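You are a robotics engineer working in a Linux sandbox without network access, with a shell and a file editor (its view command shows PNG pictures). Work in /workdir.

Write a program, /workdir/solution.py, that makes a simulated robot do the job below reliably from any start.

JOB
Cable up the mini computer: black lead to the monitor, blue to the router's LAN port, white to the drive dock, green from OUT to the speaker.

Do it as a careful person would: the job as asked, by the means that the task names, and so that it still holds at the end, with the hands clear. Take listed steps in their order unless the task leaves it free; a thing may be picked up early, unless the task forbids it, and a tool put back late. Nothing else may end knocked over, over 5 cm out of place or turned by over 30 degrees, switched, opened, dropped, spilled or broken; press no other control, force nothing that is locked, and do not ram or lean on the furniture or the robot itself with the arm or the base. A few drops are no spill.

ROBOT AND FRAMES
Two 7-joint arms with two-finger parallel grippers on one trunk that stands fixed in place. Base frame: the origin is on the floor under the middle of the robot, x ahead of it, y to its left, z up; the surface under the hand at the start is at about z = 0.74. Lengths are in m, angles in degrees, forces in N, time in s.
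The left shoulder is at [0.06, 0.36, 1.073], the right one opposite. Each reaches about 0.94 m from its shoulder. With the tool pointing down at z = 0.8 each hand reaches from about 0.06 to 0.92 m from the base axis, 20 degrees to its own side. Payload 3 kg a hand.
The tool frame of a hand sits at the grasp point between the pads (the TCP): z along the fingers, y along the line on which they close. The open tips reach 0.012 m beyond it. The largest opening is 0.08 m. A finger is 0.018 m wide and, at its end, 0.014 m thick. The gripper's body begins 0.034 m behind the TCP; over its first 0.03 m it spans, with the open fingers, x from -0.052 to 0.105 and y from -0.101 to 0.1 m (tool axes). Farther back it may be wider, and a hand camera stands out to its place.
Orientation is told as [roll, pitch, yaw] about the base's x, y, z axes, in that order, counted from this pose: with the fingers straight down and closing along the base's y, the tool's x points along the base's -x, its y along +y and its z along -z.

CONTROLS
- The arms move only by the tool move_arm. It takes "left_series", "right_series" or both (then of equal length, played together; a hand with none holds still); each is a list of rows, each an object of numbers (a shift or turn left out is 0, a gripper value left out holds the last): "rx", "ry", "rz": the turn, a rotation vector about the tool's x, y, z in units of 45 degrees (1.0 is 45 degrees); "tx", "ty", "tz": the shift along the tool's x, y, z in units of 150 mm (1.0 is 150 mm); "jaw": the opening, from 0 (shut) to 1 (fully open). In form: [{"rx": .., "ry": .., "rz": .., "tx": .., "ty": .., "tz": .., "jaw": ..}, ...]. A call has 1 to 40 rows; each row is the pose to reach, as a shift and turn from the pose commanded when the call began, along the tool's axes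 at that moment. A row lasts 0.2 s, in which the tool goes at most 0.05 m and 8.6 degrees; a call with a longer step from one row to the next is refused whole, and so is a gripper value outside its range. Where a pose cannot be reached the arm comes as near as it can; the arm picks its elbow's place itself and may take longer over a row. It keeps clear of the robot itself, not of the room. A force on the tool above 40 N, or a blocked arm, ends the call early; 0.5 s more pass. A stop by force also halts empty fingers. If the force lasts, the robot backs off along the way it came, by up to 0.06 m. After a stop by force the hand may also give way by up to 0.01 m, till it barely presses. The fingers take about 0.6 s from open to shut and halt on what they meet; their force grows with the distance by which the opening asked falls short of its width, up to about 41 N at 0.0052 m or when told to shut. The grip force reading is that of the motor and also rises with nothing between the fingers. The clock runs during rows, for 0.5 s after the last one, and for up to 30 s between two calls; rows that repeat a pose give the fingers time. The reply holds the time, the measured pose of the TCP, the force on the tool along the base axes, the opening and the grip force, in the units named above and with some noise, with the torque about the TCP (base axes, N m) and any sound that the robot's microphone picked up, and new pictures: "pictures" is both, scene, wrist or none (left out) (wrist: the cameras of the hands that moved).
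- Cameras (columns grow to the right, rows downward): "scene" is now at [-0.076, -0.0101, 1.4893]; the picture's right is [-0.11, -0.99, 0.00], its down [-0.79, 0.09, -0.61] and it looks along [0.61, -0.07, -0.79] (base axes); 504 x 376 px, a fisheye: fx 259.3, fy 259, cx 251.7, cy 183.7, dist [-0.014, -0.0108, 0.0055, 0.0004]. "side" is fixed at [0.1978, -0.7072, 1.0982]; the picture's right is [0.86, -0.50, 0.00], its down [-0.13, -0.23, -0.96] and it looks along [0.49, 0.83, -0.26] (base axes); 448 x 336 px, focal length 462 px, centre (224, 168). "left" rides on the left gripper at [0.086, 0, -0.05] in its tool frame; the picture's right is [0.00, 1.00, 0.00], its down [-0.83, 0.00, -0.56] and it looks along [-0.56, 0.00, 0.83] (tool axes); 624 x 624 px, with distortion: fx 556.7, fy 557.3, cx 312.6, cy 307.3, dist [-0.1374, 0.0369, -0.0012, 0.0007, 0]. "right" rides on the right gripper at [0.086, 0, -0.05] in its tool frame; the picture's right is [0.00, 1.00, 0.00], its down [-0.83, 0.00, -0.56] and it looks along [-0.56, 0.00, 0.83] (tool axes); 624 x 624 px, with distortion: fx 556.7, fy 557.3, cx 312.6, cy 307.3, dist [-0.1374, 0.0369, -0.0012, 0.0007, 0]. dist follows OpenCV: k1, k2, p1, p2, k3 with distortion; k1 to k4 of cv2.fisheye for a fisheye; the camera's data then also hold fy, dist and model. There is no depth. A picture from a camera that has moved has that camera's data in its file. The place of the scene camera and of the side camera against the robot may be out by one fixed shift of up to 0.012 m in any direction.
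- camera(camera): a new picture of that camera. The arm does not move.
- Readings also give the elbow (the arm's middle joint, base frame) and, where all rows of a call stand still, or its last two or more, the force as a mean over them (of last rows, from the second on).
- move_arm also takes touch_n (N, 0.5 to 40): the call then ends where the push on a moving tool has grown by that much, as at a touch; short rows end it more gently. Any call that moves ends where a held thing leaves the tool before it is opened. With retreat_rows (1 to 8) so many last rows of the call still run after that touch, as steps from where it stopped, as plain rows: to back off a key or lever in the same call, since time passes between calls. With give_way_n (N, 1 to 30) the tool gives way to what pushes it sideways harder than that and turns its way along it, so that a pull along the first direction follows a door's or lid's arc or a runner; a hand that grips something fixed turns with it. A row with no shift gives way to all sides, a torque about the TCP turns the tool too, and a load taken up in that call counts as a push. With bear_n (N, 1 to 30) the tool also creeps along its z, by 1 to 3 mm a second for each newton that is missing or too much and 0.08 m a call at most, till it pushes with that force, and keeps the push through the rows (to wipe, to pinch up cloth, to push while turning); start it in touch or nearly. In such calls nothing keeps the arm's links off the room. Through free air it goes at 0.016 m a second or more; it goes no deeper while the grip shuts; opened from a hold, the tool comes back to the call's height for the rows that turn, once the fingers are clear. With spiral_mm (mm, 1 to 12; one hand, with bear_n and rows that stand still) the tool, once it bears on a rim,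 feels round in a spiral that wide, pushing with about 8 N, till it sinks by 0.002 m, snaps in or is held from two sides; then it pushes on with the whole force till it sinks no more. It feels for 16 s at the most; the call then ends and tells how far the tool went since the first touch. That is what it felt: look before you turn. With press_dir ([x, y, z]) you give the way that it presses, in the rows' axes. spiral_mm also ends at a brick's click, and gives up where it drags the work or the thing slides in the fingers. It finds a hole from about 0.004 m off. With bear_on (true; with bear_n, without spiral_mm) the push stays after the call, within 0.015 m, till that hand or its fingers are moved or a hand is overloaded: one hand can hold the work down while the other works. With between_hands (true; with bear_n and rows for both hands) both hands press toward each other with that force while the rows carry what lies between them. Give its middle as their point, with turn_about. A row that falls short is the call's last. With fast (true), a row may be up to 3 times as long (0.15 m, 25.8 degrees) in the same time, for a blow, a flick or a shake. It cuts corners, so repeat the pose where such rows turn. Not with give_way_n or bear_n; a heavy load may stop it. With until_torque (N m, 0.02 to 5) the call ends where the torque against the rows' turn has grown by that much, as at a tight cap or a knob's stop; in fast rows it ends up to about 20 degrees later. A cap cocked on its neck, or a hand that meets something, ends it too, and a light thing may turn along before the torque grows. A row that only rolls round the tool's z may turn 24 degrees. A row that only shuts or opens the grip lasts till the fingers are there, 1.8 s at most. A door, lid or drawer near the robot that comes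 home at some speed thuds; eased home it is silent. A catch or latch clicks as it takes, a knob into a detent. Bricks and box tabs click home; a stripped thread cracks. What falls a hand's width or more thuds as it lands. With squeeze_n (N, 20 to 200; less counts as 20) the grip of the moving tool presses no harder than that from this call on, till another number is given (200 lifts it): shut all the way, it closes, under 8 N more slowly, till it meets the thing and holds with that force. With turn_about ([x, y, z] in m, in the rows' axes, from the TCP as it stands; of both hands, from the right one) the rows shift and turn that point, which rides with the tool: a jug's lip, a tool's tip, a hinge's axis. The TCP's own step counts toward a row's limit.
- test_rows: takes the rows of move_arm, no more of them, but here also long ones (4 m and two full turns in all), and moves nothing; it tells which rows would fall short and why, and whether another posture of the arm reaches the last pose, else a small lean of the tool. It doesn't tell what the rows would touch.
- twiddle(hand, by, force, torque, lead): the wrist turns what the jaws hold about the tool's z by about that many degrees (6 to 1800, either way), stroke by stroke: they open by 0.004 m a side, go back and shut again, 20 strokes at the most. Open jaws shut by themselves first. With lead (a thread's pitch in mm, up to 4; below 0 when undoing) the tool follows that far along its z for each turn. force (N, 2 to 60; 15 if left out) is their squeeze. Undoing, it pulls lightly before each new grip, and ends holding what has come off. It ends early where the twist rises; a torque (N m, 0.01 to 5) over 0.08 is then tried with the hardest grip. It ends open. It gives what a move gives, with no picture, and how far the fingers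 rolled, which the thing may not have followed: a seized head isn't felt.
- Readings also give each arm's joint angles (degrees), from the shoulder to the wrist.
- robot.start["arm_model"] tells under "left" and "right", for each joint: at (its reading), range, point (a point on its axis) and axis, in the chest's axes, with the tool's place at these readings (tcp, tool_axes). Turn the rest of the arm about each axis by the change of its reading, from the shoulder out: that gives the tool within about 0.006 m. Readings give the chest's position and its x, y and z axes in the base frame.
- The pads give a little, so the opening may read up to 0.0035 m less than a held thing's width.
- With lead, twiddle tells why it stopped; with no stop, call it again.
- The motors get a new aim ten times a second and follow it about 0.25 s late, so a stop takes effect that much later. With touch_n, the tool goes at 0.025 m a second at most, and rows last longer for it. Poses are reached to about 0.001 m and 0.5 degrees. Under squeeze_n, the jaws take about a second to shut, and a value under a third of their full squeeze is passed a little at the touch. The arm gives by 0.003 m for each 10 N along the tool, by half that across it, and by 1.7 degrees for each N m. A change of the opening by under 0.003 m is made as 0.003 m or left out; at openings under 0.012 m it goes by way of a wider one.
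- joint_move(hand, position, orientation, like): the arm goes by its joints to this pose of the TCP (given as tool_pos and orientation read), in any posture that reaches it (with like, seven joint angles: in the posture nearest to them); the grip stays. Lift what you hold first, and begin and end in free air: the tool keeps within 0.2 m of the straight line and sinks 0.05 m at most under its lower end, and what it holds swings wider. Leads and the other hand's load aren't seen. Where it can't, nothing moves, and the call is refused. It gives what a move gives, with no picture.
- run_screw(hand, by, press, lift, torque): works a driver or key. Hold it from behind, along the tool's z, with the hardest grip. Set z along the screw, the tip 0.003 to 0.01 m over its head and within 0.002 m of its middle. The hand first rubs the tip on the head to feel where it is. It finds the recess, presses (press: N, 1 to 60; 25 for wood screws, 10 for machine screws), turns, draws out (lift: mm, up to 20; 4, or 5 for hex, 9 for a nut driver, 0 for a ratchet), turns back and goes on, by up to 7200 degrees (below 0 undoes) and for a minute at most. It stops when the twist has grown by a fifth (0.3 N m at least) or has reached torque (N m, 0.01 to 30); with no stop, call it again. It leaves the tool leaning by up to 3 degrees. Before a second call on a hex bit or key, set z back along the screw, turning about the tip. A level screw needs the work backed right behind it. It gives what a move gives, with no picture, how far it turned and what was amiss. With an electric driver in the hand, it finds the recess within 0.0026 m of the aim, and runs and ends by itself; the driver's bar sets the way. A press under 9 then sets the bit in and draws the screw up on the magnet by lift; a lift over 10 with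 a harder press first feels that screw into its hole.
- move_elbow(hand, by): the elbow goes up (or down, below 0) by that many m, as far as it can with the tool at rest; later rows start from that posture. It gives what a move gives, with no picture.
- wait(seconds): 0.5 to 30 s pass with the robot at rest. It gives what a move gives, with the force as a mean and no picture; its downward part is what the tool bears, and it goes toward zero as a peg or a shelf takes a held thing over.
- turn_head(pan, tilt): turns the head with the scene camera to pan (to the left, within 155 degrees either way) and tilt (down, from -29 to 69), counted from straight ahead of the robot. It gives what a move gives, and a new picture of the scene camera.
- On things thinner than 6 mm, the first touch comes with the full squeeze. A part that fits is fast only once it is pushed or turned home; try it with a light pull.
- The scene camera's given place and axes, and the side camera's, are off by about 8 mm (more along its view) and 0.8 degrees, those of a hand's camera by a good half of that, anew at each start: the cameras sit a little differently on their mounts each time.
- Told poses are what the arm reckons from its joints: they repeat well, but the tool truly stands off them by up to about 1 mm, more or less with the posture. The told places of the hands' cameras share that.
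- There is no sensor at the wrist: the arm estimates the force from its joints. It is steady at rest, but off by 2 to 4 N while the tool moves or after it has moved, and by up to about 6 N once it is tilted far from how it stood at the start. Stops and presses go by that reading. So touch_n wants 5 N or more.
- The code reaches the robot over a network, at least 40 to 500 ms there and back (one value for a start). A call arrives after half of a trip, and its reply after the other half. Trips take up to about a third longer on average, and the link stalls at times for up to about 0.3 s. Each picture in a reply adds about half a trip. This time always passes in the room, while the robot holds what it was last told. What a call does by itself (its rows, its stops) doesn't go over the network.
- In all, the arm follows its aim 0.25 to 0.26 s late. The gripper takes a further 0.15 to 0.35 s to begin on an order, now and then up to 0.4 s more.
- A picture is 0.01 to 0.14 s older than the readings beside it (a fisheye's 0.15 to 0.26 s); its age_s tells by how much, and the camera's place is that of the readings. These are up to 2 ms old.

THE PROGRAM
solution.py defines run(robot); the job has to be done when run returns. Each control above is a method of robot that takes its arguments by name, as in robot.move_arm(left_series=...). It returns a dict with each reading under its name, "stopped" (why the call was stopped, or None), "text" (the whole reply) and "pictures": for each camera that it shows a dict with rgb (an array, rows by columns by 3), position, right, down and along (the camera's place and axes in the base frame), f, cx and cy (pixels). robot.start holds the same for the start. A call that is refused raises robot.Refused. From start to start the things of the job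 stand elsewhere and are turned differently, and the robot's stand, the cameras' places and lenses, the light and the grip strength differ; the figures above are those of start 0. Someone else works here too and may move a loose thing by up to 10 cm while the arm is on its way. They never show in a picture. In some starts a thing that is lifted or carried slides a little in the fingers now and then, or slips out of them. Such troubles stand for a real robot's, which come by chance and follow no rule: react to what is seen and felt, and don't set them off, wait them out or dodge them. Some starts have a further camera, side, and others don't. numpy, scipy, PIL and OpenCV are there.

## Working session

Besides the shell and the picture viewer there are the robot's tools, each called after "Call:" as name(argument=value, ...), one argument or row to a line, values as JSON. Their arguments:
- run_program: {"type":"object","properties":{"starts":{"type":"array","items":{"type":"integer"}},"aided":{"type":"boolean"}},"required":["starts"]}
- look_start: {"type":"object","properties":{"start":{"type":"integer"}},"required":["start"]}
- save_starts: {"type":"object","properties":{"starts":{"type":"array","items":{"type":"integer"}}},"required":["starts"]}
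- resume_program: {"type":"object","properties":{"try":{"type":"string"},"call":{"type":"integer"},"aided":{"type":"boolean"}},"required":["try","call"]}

Start 0 reads:
t: 0.0
left_tool_pos: [0.6181, 0.3205, 1.0424]
left_orientation: [0.0, 0.0, -0.1]
left_contact_force: [0.0, 0.0, 0.0]
left_torque: [0.0, 0.0, 0.0]
left_finger_gap: 0.0799
left_gripper_force: 0.0
left_joint angles: [5.5, 3.6, -1.5, 118.5, 0.1, 57.9, 3.9]
left_elbow: [0.1621, 0.352, 1.3829]
right_tool_pos: [0.6025, -0.2493, 1.0081]
right_orientation: [0.0, 0.0, 0.0]
right_contact_force: [0.0, 0.0, 0.0]
right_torque: [0.0, 0.0, 0.0]
right_finger_gap: 0.0799
right_gripper_force: 0.1
right_joint angles: [6.9, 5.0, 4.7, 122.0, -0.5, 53.0, 11.9]
right_elbow: [0.1679, -0.3401, 1.381]
chest position: [0.0, 0.0, 1.073]
chest axes: [[1.0, -0.0004, 0.0], [0.0004, 1.0, 0.0], [0.0, 0.0, 1.0]]
head pan, tilt: [-6.5, 52.3]
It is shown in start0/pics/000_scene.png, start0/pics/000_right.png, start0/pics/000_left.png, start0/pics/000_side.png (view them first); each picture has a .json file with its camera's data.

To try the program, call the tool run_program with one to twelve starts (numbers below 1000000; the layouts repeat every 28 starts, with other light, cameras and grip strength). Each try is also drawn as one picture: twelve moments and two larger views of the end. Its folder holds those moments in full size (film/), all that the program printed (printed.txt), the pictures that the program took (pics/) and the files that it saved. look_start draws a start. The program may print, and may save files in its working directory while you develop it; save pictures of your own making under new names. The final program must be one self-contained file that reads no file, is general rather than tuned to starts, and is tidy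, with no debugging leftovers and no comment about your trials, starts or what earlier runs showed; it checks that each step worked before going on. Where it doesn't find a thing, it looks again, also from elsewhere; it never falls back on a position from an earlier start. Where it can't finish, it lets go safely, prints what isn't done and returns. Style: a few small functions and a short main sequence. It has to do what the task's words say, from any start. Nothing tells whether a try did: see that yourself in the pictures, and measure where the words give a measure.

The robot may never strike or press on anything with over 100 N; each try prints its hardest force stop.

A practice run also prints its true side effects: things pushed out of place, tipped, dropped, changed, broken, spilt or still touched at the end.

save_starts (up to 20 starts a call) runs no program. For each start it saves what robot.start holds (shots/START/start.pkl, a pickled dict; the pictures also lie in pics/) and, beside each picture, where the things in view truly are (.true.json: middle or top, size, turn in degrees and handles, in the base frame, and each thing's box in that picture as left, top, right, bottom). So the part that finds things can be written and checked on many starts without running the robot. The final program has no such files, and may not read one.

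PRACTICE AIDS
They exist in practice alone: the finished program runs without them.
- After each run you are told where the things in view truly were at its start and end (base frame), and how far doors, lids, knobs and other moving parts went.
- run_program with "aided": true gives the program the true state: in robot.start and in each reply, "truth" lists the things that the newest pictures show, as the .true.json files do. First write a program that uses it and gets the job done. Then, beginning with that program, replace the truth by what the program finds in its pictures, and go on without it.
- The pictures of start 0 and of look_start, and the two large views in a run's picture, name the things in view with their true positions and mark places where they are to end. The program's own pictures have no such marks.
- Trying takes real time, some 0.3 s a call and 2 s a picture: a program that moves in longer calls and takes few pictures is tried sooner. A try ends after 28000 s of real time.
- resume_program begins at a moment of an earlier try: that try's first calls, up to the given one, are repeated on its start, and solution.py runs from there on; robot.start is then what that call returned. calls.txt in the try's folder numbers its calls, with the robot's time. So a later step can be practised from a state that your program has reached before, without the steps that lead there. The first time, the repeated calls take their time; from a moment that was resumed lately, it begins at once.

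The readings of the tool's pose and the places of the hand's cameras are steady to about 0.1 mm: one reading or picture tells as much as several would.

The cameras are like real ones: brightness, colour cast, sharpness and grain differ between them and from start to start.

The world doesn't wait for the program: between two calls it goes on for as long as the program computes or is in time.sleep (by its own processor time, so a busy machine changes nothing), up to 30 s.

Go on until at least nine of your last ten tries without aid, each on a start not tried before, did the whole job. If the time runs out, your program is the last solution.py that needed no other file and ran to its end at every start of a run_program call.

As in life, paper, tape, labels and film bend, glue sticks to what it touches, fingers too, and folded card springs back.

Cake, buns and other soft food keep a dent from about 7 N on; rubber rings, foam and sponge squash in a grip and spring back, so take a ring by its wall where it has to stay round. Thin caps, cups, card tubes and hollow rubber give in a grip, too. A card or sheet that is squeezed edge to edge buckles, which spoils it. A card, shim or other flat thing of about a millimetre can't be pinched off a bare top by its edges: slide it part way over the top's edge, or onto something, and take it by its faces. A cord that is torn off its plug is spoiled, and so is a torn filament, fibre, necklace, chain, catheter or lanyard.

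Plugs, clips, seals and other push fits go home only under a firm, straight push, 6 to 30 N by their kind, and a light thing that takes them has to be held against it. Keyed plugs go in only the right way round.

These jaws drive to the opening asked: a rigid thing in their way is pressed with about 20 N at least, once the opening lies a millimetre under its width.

```bash
cd /workdir; ls -laR . | head -60; cat start0/pics/*.json; nproc; free -g; python3 -c "import cv2, scipy, numpy, sys; print(cv2.__version__, scipy.__version__, numpy.__version__, sys.version)"
```

```text
.:
total 16
drwxr-xr-x  4 agent agent 4096 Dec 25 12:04 .
drwxr-xr-x 22 root  root  4096 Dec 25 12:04 ..
drwxr-xr-x  2 agent agent 4096 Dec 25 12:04 pics
drwxr-xr-x  3 agent agent 4096 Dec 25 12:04 start0

./pics:
total 8
drwxr-xr-x 2 agent agent 4096 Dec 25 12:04 .
drwxr-xr-x 4 agent agent 4096 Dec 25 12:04 ..

./start0:
total 12
drwxr-xr-x 3 agent agent 4096 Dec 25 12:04 .
drwxr-xr-x 4 agent agent 4096 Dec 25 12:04 ..
drwxr-xr-x 2 agent agent 4096 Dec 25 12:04 pics

./start0/pics:
total 1436
drwxr-xr-x 2 agent agent   4096 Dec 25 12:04 .
drwxr-xr-x 3 agent agent   4096 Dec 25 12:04 ..
-rw-r--r-- 1 agent agent    271 Jan  1  1970 000_left.json
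-rw-r--r-- 1 agent agent 450521 Jan  1  1970 000_left.png
-rw-r--r-- 1 agent agent    275 Jan  1  1970 000_right.json
-rw-r--r-- 1 agent agent 444259 Jan  1  1970 000_right.png
-rw-r--r-- 1 agent agent    274 Jan  1  1970 000_scene.json
-rw-r--r-- 1 agent agent 313052 Jan  1  1970 000_scene.png
-rw-r--r-- 1 agent agent    199 Jan  1  1970 000_side.json
-rw-r--r-- 1 agent agent 230706 Jan  1  1970 000_side.png
{"position": [0.5315, 0.3211, 1.0922], "right": [0.0013, 1.0, 0.0016], "down": [0.827, -0.002, 0.5622], "along": [0.5622, 0.0006, -0.827], "f": 556.7, "cx": 312.6, "cy": 307.3, "fy": 557.3, "dist": [-0.1374, 0.0369, -0.0012, 0.0007, 0], "model": "radial", "age_s": 0.033}{"position": [0.5159, -0.2494, 1.0584], "right": [0.0005, 1.0, 0.0011], "down": [0.8273, -0.0011, 0.5617], "along": [0.5617, 0.0006, -0.8273], "f": 556.7, "cx": 312.6, "cy": 307.3, "fy": 557.3, "dist": [-0.1374, 0.0369, -0.0012, 0.0007, 0], "model": "radial", "age_s": 0.021}{"position": [-0.076, -0.0101, 1.4893], "right": [-0.1139, -0.9935, 0.0], "down": [-0.7857, 0.0901, -0.612], "along": [0.608, -0.0697, -0.7908], "f": 259.3, "cx": 251.7, "cy": 183.7, "fy": 259.0, "dist": [-0.014, -0.0108, 0.0055, 0.0004], "model": "fisheye", "age_s": 0.179}{"position": [0.1978, -0.7072, 1.0982], "right": [0.8643, -0.5029, 0.0], "down": [-0.1325, -0.2276, -0.9647], "along": [0.4852, 0.8338, -0.2634], "f": 461.6, "cx": 224.0, "cy": 168.0, "age_s": 0.031}2
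               total        used        free      shared  buff/cache   available
Mem:               3           0           3           0           0           3
Swap:              0           0           0
4.12.0 1.16.1 2.3.5 3.13.15 (main, Aug  5 2026, 12:25:43) [GCC 15.3.0]
```

View /workdir/start0/pics/000_scene.png

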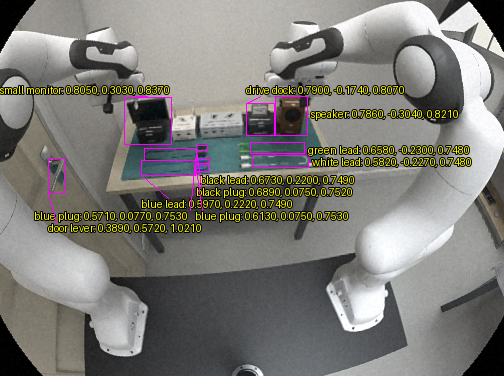

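View /workdir/start0/pics/000_right.png

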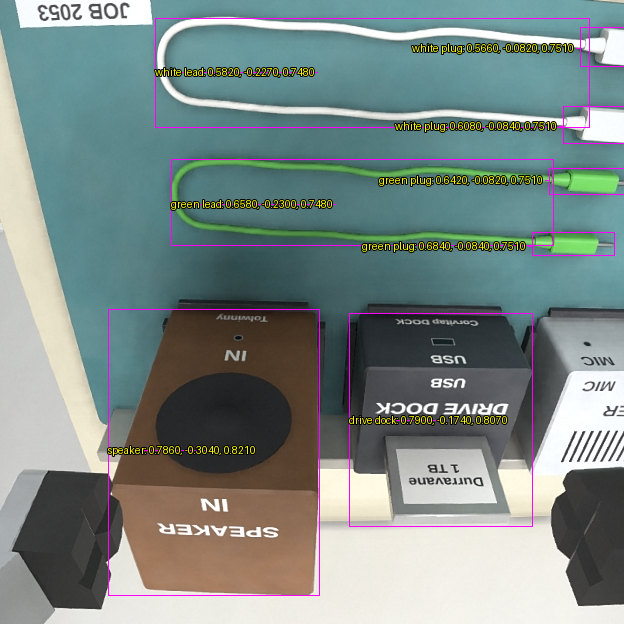

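View /workdir/start0/pics/000_left.png

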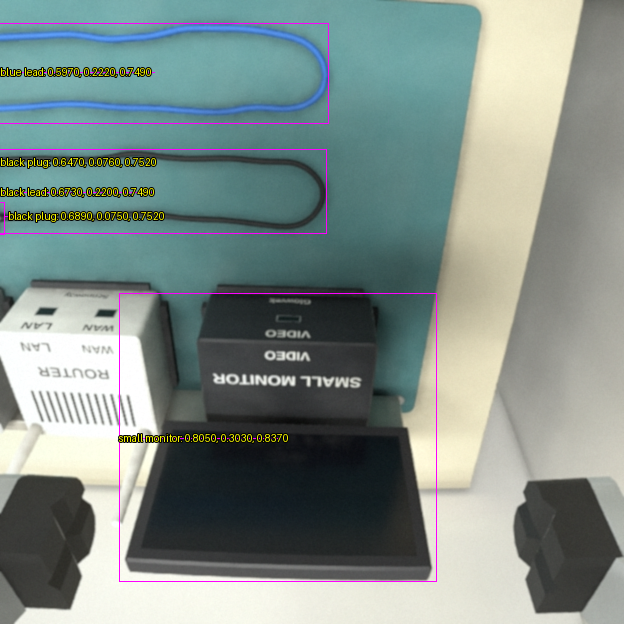

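View /workdir/start0/pics/000_side.png

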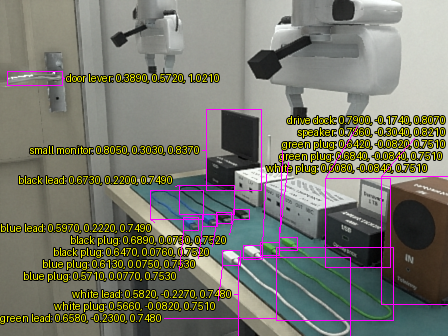

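Call:
save_starts(
  starts=[0,1,2,3,4,5,6,7,8,9,10,11,12,13],
)

```text
shots/0: start.pkl, pics/000_scene.true.json, pics/000_right.true.json, pics/000_left.true.json, pics/000_side.true.json
shots/1: start.pkl, pics/000_scene.true.json, pics/000_right.true.json, pics/000_left.true.json, pics/000_side.true.json
shots/2: start.pkl, pics/000_scene.true.json, pics/000_right.true.json, pics/000_left.true.json, pics/000_side.true.json
shots/3: start.pkl, pics/000_scene.true.json, pics/000_right.true.json, pics/000_left.true.json, pics/000_side.true.json
shots/4: start.pkl, pics/000_scene.true.json, pics/000_right.true.json, pics/000_left.true.json, pics/000_side.true.json
shots/5: start.pkl, pics/000_scene.true.json, pics/000_right.true.json, pics/000_left.true.json, pics/000_side.true.json
shots/6: start.pkl, pics/000_scene.true.json, pics/000_right.true.json, pics/000_left.true.json, pics/000_side.true.json
shots/7: start.pkl, pics/000_scene.true.json, pics/000_right.true.json, pics/000_left.true.json, pics/000_side.true.json
shots/8: start.pkl, pics/000_scene.true.json, pics/000_right.true.json, pics/000_left.true.json, pics/000_side.true.json
shots/9: start.pkl, pics/000_scene.true.json, pics/000_right.true.json, pics/000_left.true.json, pics/000_side.true.json
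shots/10: start.pkl, pics/000_scene.true.json, pics/000_right.true.json, pics/000_left.true.json, pics/000_side.true.json
shots/11: start.pkl, pics/000_scene.true.json, pics/000_right.true.json, pics/000_left.true.json, pics/000_side.true.json
shots/12: start.pkl, pics/000_scene.true.json, pics/000_right.true.json, pics/000_left.true.json, pics/000_side.true.json
shots/13: start.pkl, pics/000_scene.true.json, pics/000_right.true.json, pics/000_left.true.json, pics/000_side.true.json
```

Call:
look_start(
  start=1,
)

```text
t: 0.0
left_tool_pos: [0.5593, 0.2929, 1.0879]
left_orientation: [-0.1, 0.0, 0.1]
left_contact_force: [0.0, 0.0, 0.0]
left_torque: [0.0, 0.0, 0.0]
left_finger_gap: 0.0799
left_gripper_force: 0.0
left_joint angles: [4.1, -8.2, 3.4, 125.5, 0.6, 62.7, 7.2]
left_elbow: [0.0961, 0.352, 1.3981]
right_tool_pos: [0.6273, -0.2756, 1.0769]
right_orientation: [-0.2, 0.0, 0.1]
right_contact_force: [0.0, 0.0, 0.0]
right_torque: [0.0, 0.0, 0.0]
right_finger_gap: 0.0799
right_gripper_force: 0.0
right_joint angles: [5.3, 4.2, 3.3, 112.4, -0.5, 63.5, 8.7]
right_elbow: [0.164, -0.346, 1.382]
chest position: [0.0001, -0.0, 1.073]
chest axes: [[1.0, -0.0004, 0.0], [0.0004, 1.0, 0.0], [0.0, 0.0, 1.0]]
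head pan, tilt: [28.9, 45.1]
pictures: runs/002_start1/pics/000_scene.png, runs/002_start1/pics/000_right.png, runs/002_start1/pics/000_left.png, runs/002_start1/pics/000_side.png
```

```bash
cd /workdir; ls -R shots/0 runs; for f in shots/0/pics/*.true.json; do echo $f; cat $f; echo; done; python3 -c "
import pickle
d=pickle.load(open('shots/0/start.pkl','rb'))
for k,v in d.items():
    if k=='pictures':
        for c,p in v.items(): print(c,{a:(b.shape if a=='rgb' else b) for a,b in p.items()})
    else: print(k,repr(v))
"
```

```text
runs:
002_start1

runs/002_start1:
pics

runs/002_start1/pics:
000_left.json
000_left.png
000_right.json
000_right.png
000_scene.json
000_scene.png
000_side.json
000_side.png

shots/0:
pics
start.pkl

shots/0/pics:
000_left.json
000_left.png
000_left.true.json
000_right.json
000_right.png
000_right.true.json
000_scene.json
000_scene.png
000_scene.true.json
000_side.json
000_side.png
000_side.true.json
shots/0/pics/000_left.true.json
{"time_s": 0.0, "things": [{"name": "black lead", "centre": [0.673, 0.22, 0.749], "corners": [[0.69, 0.102, 0.752], [0.696, 0.318, 0.748], [0.666, 0.323, 0.748], [0.648, 0.104, 0.752]], "top_z": 0.752, "box": [-17, 149, 326, 233]}, {"name": "black plug", "centre": [0.689, 0.075, 0.752], "size": [0.02, 0.012, 0.039], "yaw": 178.0, "tilt": 90, "foot_top_z": [0.746, 0.758], "box": [-18, 202, 4, 234]}, {"name": "black plug", "centre": [0.647, 0.076, 0.752], "size": [0.02, 0.012, 0.039], "yaw": 178.0, "tilt": 90, "foot_top_z": [0.746, 0.758], "box": [-16, 156, -11, 165]}, {"name": "blue lead", "centre": [0.597, 0.222, 0.749], "corners": [[0.614, 0.105, 0.753], [0.614, 0.323, 0.748], [0.587, 0.322, 0.748], [0.572, 0.106, 0.753]], "top_z": 0.753, "box": [-15, 23, 328, 123]}, {"name": "blue plug", "centre": [0.613,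 0.075, 0.753], "size": [0.015, 0.014, 0.043], "yaw": 178.0, "tilt": 90, "foot_top_z": [0.746, 0.76]}, {"name": "blue plug", "centre": [0.571, 0.077, 0.753], "size": [0.015, 0.014, 0.043], "yaw": 178.0, "tilt": 90, "foot_top_z": [0.746, 0.76]}, {"name": "white lead", "centre": [0.582, -0.227, 0.748], "corners": [[0.59, -0.332, 0.748], [0.607, -0.111, 0.751], [0.565, -0.11, 0.751], [0.562, -0.33, 0.748]], "top_z": 0.751}, {"name": "white plug", "centre": [0.608, -0.084, 0.751], "size": [0.017, 0.011, 0.039], "yaw": -2.0, "tilt": 90, "foot_top_z": [0.746, 0.757]}, {"name": "white plug", "centre": [0.566, -0.082, 0.751], "size": [0.017, 0.011, 0.039], "yaw": -2.0, "tilt": 90, "foot_top_z": [0.746, 0.757]}, {"name": "green lead", "centre": [0.658, -0.23, 0.748], "corners": [[0.666, -0.334, 0.748], [0.683, -0.114, 0.751], [0.641, -0.112, 0.751], [0.638, -0.332, 0.748]], "top_z": 0.751}, {"name": "green plug", "centre": [0.684, -0.084, 0.751], "size": [0.011, 0.011, 0.044], "yaw": -2.0, "tilt": 90, "foot_top_z": [0.746, 0.757]}, {"name": "green plug", "centre": [0.642, -0.082, 0.751], "size": [0.011, 0.011, 0.044], "yaw": -2.0, "tilt": 90, "foot_top_z": [0.746, 0.757]}, {"name": "speaker", "centre": [0.786, -0.304, 0.821], "size": [0.1, 0.1, 0.15], "yaw": -92.0, "tilt": 0, "foot_top_z": [0.746, 0.896]}, {"name": "drive dock", "centre": [0.79, -0.174, 0.807], "size": [0.104, 0.1, 0.122], "yaw": -92.0, "tilt": 0, "foot_top_z": [0.746, 0.868]}, {"name": "small monitor", "centre": [0.805, 0.303, 0.837], "size": [0.172, 0.1, 0.182], "yaw": -92.0, "tilt": 0, "foot_top_z": [0.746, 0.928], "box": [119, 293, 436, 581]}, {"name": "door lever", "centre": [0.389, 0.572, 1.021], "handles": [[0.358, 0.494, 1.022]], "moves": "turns", "axis": [0.0, -1.0, 0.0], "pivot": [0.428, 0.552, 1.02], "now":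 -0.0, "shut_open": [0.0, 40.0]}]}
shots/0/pics/000_right.true.json
{"time_s": 0.0, "things": [{"name": "black lead", "centre": [0.673, 0.22, 0.749], "corners": [[0.69, 0.102, 0.752], [0.696, 0.318, 0.748], [0.666, 0.323, 0.748], [0.648, 0.104, 0.752]], "top_z": 0.752}, {"name": "black plug", "centre": [0.689, 0.075, 0.752], "size": [0.02, 0.012, 0.039], "yaw": 178.0, "tilt": 90, "foot_top_z": [0.746, 0.758]}, {"name": "black plug", "centre": [0.647, 0.076, 0.752], "size": [0.02, 0.012, 0.039], "yaw": 178.0, "tilt": 90, "foot_top_z": [0.746, 0.758]}, {"name": "blue lead", "centre": [0.597, 0.222, 0.749], "corners": [[0.614, 0.105, 0.753], [0.614, 0.323, 0.748], [0.587, 0.322, 0.748], [0.572, 0.106, 0.753]], "top_z": 0.753}, {"name": "blue plug", "centre": [0.613, 0.075, 0.753], "size": [0.015, 0.014, 0.043], "yaw": 178.0, "tilt": 90, "foot_top_z": [0.746, 0.76]}, {"name": "blue plug", "centre": [0.571, 0.077, 0.753], "size": [0.015, 0.014, 0.043], "yaw": 178.0, "tilt": 90, "foot_top_z": [0.746, 0.76]}, {"name": "white lead", "centre": [0.582, -0.227, 0.748], "corners": [[0.59, -0.332, 0.748], [0.607, -0.111, 0.751], [0.565, -0.11, 0.751], [0.562, -0.33, 0.748]], "top_z": 0.751, "box": [155, 18, 589, 127]}, {"name": "white plug", "centre": [0.608, -0.084, 0.751], "size": [0.017, 0.011, 0.039], "yaw": -2.0, "tilt": 90, "foot_top_z": [0.746, 0.757], "box": [563, 106, 642, 143]}, {"name": "white plug", "centre": [0.566, -0.082, 0.751], "size": [0.017, 0.011, 0.039], "yaw": -2.0, "tilt": 90, "foot_top_z": [0.746, 0.757], "box": [580, 27, 638, 66]}, {"name": "green lead", "centre": [0.658, -0.23, 0.748], "corners": [[0.666, -0.334, 0.748], [0.683, -0.114, 0.751], [0.641, -0.112, 0.751], [0.638, -0.332, 0.748]], "top_z": 0.751, "box": [171, 159, 553, 245]}, {"name": "green plug",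 "centre": [0.684, -0.084, 0.751], "size": [0.011, 0.011, 0.044], "yaw": -2.0, "tilt": 90, "foot_top_z": [0.746, 0.757], "box": [532, 232, 614, 255]}, {"name": "green plug", "centre": [0.642, -0.082, 0.751], "size": [0.011, 0.011, 0.044], "yaw": -2.0, "tilt": 90, "foot_top_z": [0.746, 0.757], "box": [549, 168, 636, 194]}, {"name": "speaker", "centre": [0.786, -0.304, 0.821], "size": [0.1, 0.1, 0.15], "yaw": -92.0, "tilt": 0, "foot_top_z": [0.746, 0.896], "box": [108, 309, 319, 595]}, {"name": "drive dock", "centre": [0.79, -0.174, 0.807], "size": [0.104, 0.1, 0.122], "yaw": -92.0, "tilt": 0, "foot_top_z": [0.746, 0.868], "box": [349, 313, 532, 526]}, {"name": "small monitor", "centre": [0.805, 0.303, 0.837], "size": [0.172, 0.1, 0.182], "yaw": -92.0, "tilt": 0, "foot_top_z": [0.746, 0.928]}, {"name": "door lever", "centre": [0.389, 0.572, 1.021], "handles": [[0.358, 0.494, 1.022]], "moves": "turns", "axis": [0.0, -1.0, 0.0], "pivot": [0.428, 0.552, 1.02], "now": -0.0, "shut_open": [0.0, 40.0]}]}
shots/0/pics/000_scene.true.json
{"time_s": 0.0, "things": [{"name": "black lead", "centre": [0.673, 0.22, 0.749], "corners": [[0.69, 0.102, 0.752], [0.696, 0.318, 0.748], [0.666, 0.323, 0.748], [0.648, 0.104, 0.752]], "top_z": 0.752, "box": [144, 148, 196, 160]}, {"name": "black plug", "centre": [0.689, 0.075, 0.752], "size": [0.02, 0.012, 0.039], "yaw": 178.0, "tilt": 90, "foot_top_z": [0.746, 0.758], "box": [196, 145, 207, 150]}, {"name": "black plug", "centre": [0.647, 0.076, 0.752], "size": [0.02, 0.012, 0.039], "yaw": 178.0, "tilt": 90, "foot_top_z": [0.746, 0.758]}, {"name": "blue lead", "centre": [0.597, 0.222, 0.749], "corners": [[0.614, 0.105, 0.753], [0.614, 0.323, 0.748], [0.587, 0.322, 0.748], [0.572, 0.106, 0.753]], "top_z": 0.753, "box": [141, 160, 195, 175]}, {"name":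 "blue plug", "centre": [0.613, 0.075, 0.753], "size": [0.015, 0.014, 0.043], "yaw": 178.0, "tilt": 90, "foot_top_z": [0.746, 0.76], "box": [195, 158, 209, 163]}, {"name": "blue plug", "centre": [0.571, 0.077, 0.753], "size": [0.015, 0.014, 0.043], "yaw": 178.0, "tilt": 90, "foot_top_z": [0.746, 0.76], "box": [194, 165, 208, 171]}, {"name": "white lead", "centre": [0.582, -0.227, 0.748], "corners": [[0.59, -0.332, 0.748], [0.607, -0.111, 0.751], [0.565, -0.11, 0.751], [0.562, -0.33, 0.748]], "top_z": 0.751, "box": [252, 155, 308, 167]}, {"name": "white plug", "centre": [0.608, -0.084, 0.751], "size": [0.017, 0.011, 0.039], "yaw": -2.0, "tilt": 90, "foot_top_z": [0.746, 0.757]}, {"name": "white plug", "centre": [0.566, -0.082, 0.751], "size": [0.017, 0.011, 0.039], "yaw": -2.0, "tilt": 90, "foot_top_z": [0.746, 0.757]}, {"name": "green lead", "centre": [0.658, -0.23, 0.748], "corners": [[0.666, -0.334, 0.748], [0.683, -0.114, 0.751], [0.641, -0.112, 0.751], [0.638, -0.332, 0.748]], "top_z": 0.751, "box": [250, 142, 304, 153]}, {"name": "green plug", "centre": [0.684, -0.084, 0.751], "size": [0.011, 0.011, 0.044], "yaw": -2.0, "tilt": 90, "foot_top_z": [0.746, 0.757]}, {"name": "green plug", "centre": [0.642, -0.082, 0.751], "size": [0.011, 0.011, 0.044], "yaw": -2.0, "tilt": 90, "foot_top_z": [0.746, 0.757]}, {"name": "speaker", "centre": [0.786, -0.304, 0.821], "size": [0.1, 0.1, 0.15], "yaw": -92.0, "tilt": 0, "foot_top_z": [0.746, 0.896], "box": [275, 96, 307, 135]}, {"name": "drive dock", "centre": [0.79, -0.174, 0.807], "size": [0.104, 0.1, 0.122], "yaw": -92.0, "tilt": 0, "foot_top_z": [0.746, 0.868], "box": [246, 103, 274, 135]}, {"name": "small monitor", "centre": [0.805, 0.303, 0.837], "size": [0.172, 0.1, 0.182], "yaw": -92.0, "tilt": 0, "foot_top_z": [0.746, 0.928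], "box": [124, 97, 171, 144]}, {"name": "door lever", "centre": [0.389, 0.572, 1.021], "handles": [[0.358, 0.494, 1.022]], "moves": "turns", "axis": [0.0, -1.0, 0.0], "pivot": [0.428, 0.552, 1.02], "now": -0.0, "shut_open": [0.0, 40.0], "box": [48, 158, 64, 193]}]}
shots/0/pics/000_side.true.json
{"time_s": 0.0, "things": [{"name": "black lead", "centre": [0.673, 0.22, 0.749], "corners": [[0.69, 0.102, 0.752], [0.696, 0.318, 0.748], [0.666, 0.323, 0.748], [0.648, 0.104, 0.752]], "top_z": 0.752, "box": [179, 185, 234, 214]}, {"name": "black plug", "centre": [0.689, 0.075, 0.752], "size": [0.02, 0.012, 0.039], "yaw": 178.0, "tilt": 90, "foot_top_z": [0.746, 0.758], "box": [233, 209, 249, 219]}, {"name": "black plug", "centre": [0.647, 0.076, 0.752], "size": [0.02, 0.012, 0.039], "yaw": 178.0, "tilt": 90, "foot_top_z": [0.746, 0.758], "box": [216, 212, 231, 223]}, {"name": "blue lead", "centre": [0.597, 0.222, 0.749], "corners": [[0.614, 0.105, 0.753], [0.614, 0.323, 0.748], [0.587, 0.322, 0.748], [0.572, 0.106, 0.753]], "top_z": 0.753, "box": [150, 190, 203, 219]}, {"name": "blue plug", "centre": [0.613, 0.075, 0.753], "size": [0.015, 0.014, 0.043], "yaw": 178.0, "tilt": 90, "foot_top_z": [0.746, 0.76], "box": [202, 214, 217, 226]}, {"name": "blue plug", "centre": [0.571, 0.077, 0.753], "size": [0.015, 0.014, 0.043], "yaw": 178.0, "tilt": 90, "foot_top_z": [0.746, 0.76], "box": [183, 217, 198, 230]}, {"name": "white lead", "centre": [0.582, -0.227, 0.748], "corners": [[0.59, -0.332, 0.748], [0.607, -0.111, 0.751], [0.565, -0.11, 0.751], [0.562, -0.33, 0.748]], "top_z": 0.751, "box": [238, 257, 350, 336]}, {"name": "white plug", "centre": [0.608, -0.084, 0.751], "size": [0.017, 0.011, 0.039], "yaw": -2.0, "tilt": 90, "foot_top_z": [0.746, 0.757], "box": [243, 245, 262, 259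]}, {"name": "white plug", "centre": [0.566, -0.082, 0.751], "size": [0.017, 0.011, 0.039], "yaw": -2.0, "tilt": 90, "foot_top_z": [0.746, 0.757], "box": [222, 250, 240, 265]}, {"name": "green lead", "centre": [0.658, -0.23, 0.748], "corners": [[0.666, -0.334, 0.748], [0.683, -0.114, 0.751], [0.641, -0.112, 0.751], [0.638, -0.332, 0.748]], "top_z": 0.751, "box": [276, 247, 393, 320]}, {"name": "green plug", "centre": [0.684, -0.084, 0.751], "size": [0.011, 0.011, 0.044], "yaw": -2.0, "tilt": 90, "foot_top_z": [0.746, 0.757], "box": [279, 237, 297, 250]}, {"name": "green plug", "centre": [0.642, -0.082, 0.751], "size": [0.011, 0.011, 0.044], "yaw": -2.0, "tilt": 90, "foot_top_z": [0.746, 0.757], "box": [260, 242, 279, 255]}, {"name": "speaker", "centre": [0.786, -0.304, 0.821], "size": [0.1, 0.1, 0.15], "yaw": -92.0, "tilt": 0, "foot_top_z": [0.746, 0.896], "box": [381, 176, 448, 304]}, {"name": "drive dock", "centre": [0.79, -0.174, 0.807], "size": [0.104, 0.1, 0.122], "yaw": -92.0, "tilt": 0, "foot_top_z": [0.746, 0.868], "box": [325, 178, 390, 267]}, {"name": "small monitor", "centre": [0.805, 0.303, 0.837], "size": [0.172, 0.1, 0.182], "yaw": -92.0, "tilt": 0, "foot_top_z": [0.746, 0.928], "box": [206, 109, 261, 190]}, {"name": "door lever", "centre": [0.389, 0.572, 1.021], "handles": [[0.358, 0.494, 1.022]], "moves": "turns", "axis": [0.0, -1.0, 0.0], "pivot": [0.428, 0.552, 1.02], "now": -0.0, "shut_open": [0.0, 40.0], "box": [7, 71, 62, 85]}]}
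stopped None
text 't: 0.0\nleft_tool_pos: [0.6181, 0.3205, 1.0424]\nleft_orientation: [0.0, 0.0, -0.1]\nleft_contact_force: [0.0, 0.0, 0.0]\nleft_torque: [0.0, 0.0, 0.0]\nleft_finger_gap: 0.0799\nleft_gripper_force: 0.0\nleft_joint angles: [5.5, 3.6, -1.5, 118.5, 0.1, 57.9, 3.9]\nleft_elbow: [0.1621, 0.352, 1.3829]\nright_tool_pos: [0.6025, -0.2493, 1.0081]\nright_orientation: [0.0, 0.0, 0.0]\nright_contact_force: [0.0, 0.0, 0.0]\nright_torque: [0.0, 0.0, 0.0]\nright_finger_gap: 0.0799\nright_gripper_force: 0.1\nright_joint angles: [6.9, 5.0, 4.7, 122.0, -0.5, 53.0, 11.9]\nright_elbow: [0.1679, -0.3401, 1.381]\nchest position: [0.0, 0.0, 1.073]\nchest axes: [[1.0, -0.0004, 0.0], [0.0004, 1.0, 0.0], [0.0, 0.0, 1.0]]\nhead pan, tilt: [-6.5, 52.3]'
t 0.0
left_tool_pos [0.6181, 0.3205, 1.0424]
left_orientation [0.0, 0.0, -0.1]
left_contact_force [0.0, 0.0, 0.0]
left_torque [0.0, 0.0, 0.0]
left_finger_gap 0.0799
left_gripper_force 0.0
left_joint angles [5.5, 3.6, -1.5, 118.5, 0.1, 57.9, 3.9]
left_elbow [0.1621, 0.352, 1.3829]
right_tool_pos [0.6025, -0.2493, 1.0081]
right_orientation [0.0, 0.0, 0.0]
right_contact_force [0.0, 0.0, 0.0]
right_torque [0.0, 0.0, 0.0]
right_finger_gap 0.0799
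right_gripper_force 0.1
right_joint angles [6.9, 5.0, 4.7, 122.0, -0.5, 53.0, 11.9]
right_elbow [0.1679, -0.3401, 1.381]
chest position [0.0, 0.0, 1.073]
chest axes [[1.0, -0.0004, 0.0], [0.0004, 1.0, 0.0], [0.0, 0.0, 1.0]]
head pan, tilt [-6.5, 52.3]
scene {'position': array([-0.076 , -0.0101,  1.4893]), 'right': array([-0.1139, -0.9935,  0.    ]), 'down': array([-0.7857,  0.0901, -0.612 ]), 'along': array([ 0.608 , -0.0697, -0.7908]), 'f': 259.3, 'cx': 251.7, 'cy': 183.7, 'fy': 259.0, 'dist': array([-0.014 , -0.0108,  0.0055,  0.0004]), 'model': 'fisheye', 'age_s': 0.179, 'rgb': (376, 504, 3)}
right {'position': array([ 0.5159, -0.2494,  1.0584]), 'right': array([5.0e-04, 1.0e+00, 1.1e-03]), 'down': array([ 0.8273, -0.0011,  0.5617]), 'along': array([ 5.617e-01,  6.000e-04, -8.273e-01]), 'f': 556.7, 'cx': 312.6, 'cy': 307.3, 'fy': 557.3, 'dist': array([-0.1374,  0.0369, -0.0012,  0.0007,  0.    ]), 'model': 'radial', 'age_s': 0.021, 'rgb': (624, 624, 3)}
left {'position': array([0.5315, 0.3211, 1.0922]), 'right': array([0.0013, 1.    , 0.0016]), 'down': array([ 0.827 , -0.002 ,  0.5622]), 'along': array([ 5.622e-01,  6.000e-04, -8.270e-01]), 'f': 556.7, 'cx': 312.6, 'cy': 307.3, 'fy': 557.3, 'dist': array([-0.1374,  0.0369, -0.0012,  0.0007,  0.    ]), 'model': 'radial', 'age_s': 0.033, 'rgb': (624, 624, 3)}
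side {'position': array([ 0.1978, -0.7072,  1.0982]), 'right': array([ 0.8643, -0.5029,  0.    ]), 'down': array([-0.1325, -0.2276, -0.9647]), 'along': array([ 0.4852,  0.8338, -0.2634]), 'f': 461.6, 'cx': 224.0, 'cy': 168.0, 'age_s': 0.031, 'rgb': (336, 448, 3)}
arm_model {'left': {'at': [5.51, 3.59, -1.5, 118.48, 0.08, 57.93, 3.92], 'range': [[-164.0, 164.0], [-99.0, 99.0], [-164.0, 164.0], [6.0, 174.0], [-164.0, 164.0], [-33.0, 179.0], [-209.0, 119.0]], 'point': [[0.06, 0.36, 0.0], [0.06, 0.36, 0.0], [0.0797, 0.3581, 0.3154], [0.1618, 0.3524, 0.3102], [0.5301, 0.3268, 0.1763], [0.5301, 0.3268, 0.1763], [0.6179, 0.3207, 0.0693]], 'axis': [[0.0, 0.0, -1.0], [0.096, 0.9954, 0.0], [-0.0622, 0.006, -0.998], [0.0699, 0.9976, 0.0016], [-0.8454, 0.0584, 0.5309], [0.0692, 0.9976, 0.0005], [0.0, -0.0005, 1.0]], 'slides': [False, False, False, False, False, False, False], 'tcp': [0.6179, 0.3208, -0.0307], 'tool_axes': [[-1.0, 0.0008, 0.0], [0.0008, 1.0, 0.0005], [0.0, 0.0005, -1.0]]}, 'right': {'at': [6.94, 5.01, 4.66, 122.03, -0.5, 53.0, 11.9], 'range': [[-164.0, 164.0], [-99.0, 99.0], [-164.0, 164.0], [6.0, 174.0], [-164.0, 164.0], [-33.0, 179.0], [-209.0, 119.0]], 'point': [[0.06, -0.36, 0.0], [0.06, -0.36, 0.0], [0.0874, -0.3567, 0.3148], [0.1679, -0.3401, 0.3076], [0.5167, -0.2674, 0.1422], [0.5167, -0.2674, 0.1422], [0.6027, -0.2493, 0.0352]], 'axis': [[0.0, 0.0, 1.0], [-0.1208, 0.9927, 0.0], [0.0867, 0.0106, 0.9962], [-0.2008, 0.9796, 0.0071], [0.7812, 0.1645, -0.6022], [-0.206, 0.9786, 0.0001], [-0.0004, 0.0, -1.0]], 'slides': [False, False, False, False, False, False, False], 'tcp': [0.6027, -0.2493, -0.0648], 'tool_axes': [[-1.0, 0.0002, 0.0004], [0.0002, 1.0, 0.0], [-0.0004, 0.0, -1.0]]}}
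```

View /workdir/runs/002_start1/pics/000_scene.png

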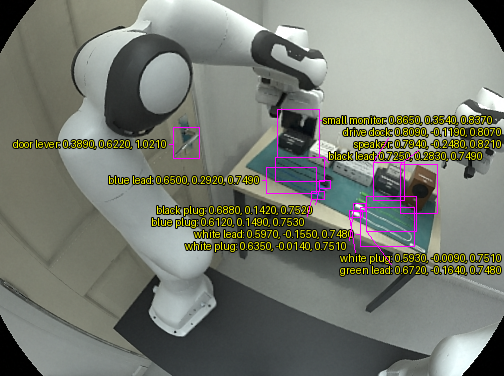

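Call:
save_starts(
  starts=[14,15,16,17,18,19,20,21,22,23,24,25,26,27],
)

```text
shots/14: start.pkl, pics/000_scene.true.json, pics/000_right.true.json, pics/000_left.true.json, pics/000_side.true.json
shots/15: start.pkl, pics/000_scene.true.json, pics/000_right.true.json, pics/000_left.true.json, pics/000_side.true.json
shots/16: start.pkl, pics/000_scene.true.json, pics/000_right.true.json, pics/000_left.true.json, pics/000_side.true.json
shots/17: start.pkl, pics/000_scene.true.json, pics/000_right.true.json, pics/000_left.true.json, pics/000_side.true.json
shots/18: start.pkl, pics/000_scene.true.json, pics/000_right.true.json, pics/000_left.true.json, pics/000_side.true.json
shots/19: start.pkl, pics/000_scene.true.json, pics/000_right.true.json, pics/000_left.true.json, pics/000_side.true.json
shots/20: start.pkl, pics/000_scene.true.json, pics/000_right.true.json, pics/000_left.true.json, pics/000_side.true.json
shots/21: start.pkl, pics/000_scene.true.json, pics/000_right.true.json, pics/000_left.true.json, pics/000_side.true.json
shots/22: start.pkl, pics/000_scene.true.json, pics/000_right.true.json, pics/000_left.true.json, pics/000_side.true.json
shots/23: start.pkl, pics/000_scene.true.json, pics/000_right.true.json, pics/000_left.true.json, pics/000_side.true.json
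shots/24: start.pkl, pics/000_scene.true.json, pics/000_right.true.json, pics/000_left.true.json, pics/000_side.true.json
shots/25: start.pkl, pics/000_scene.true.json, pics/000_right.true.json, pics/000_left.true.json, pics/000_side.true.json
shots/26: start.pkl, pics/000_scene.true.json, pics/000_right.true.json, pics/000_left.true.json, pics/000_side.true.json
shots/27: start.pkl, pics/000_scene.true.json, pics/000_right.true.json, pics/000_left.true.json, pics/000_side.true.json
```

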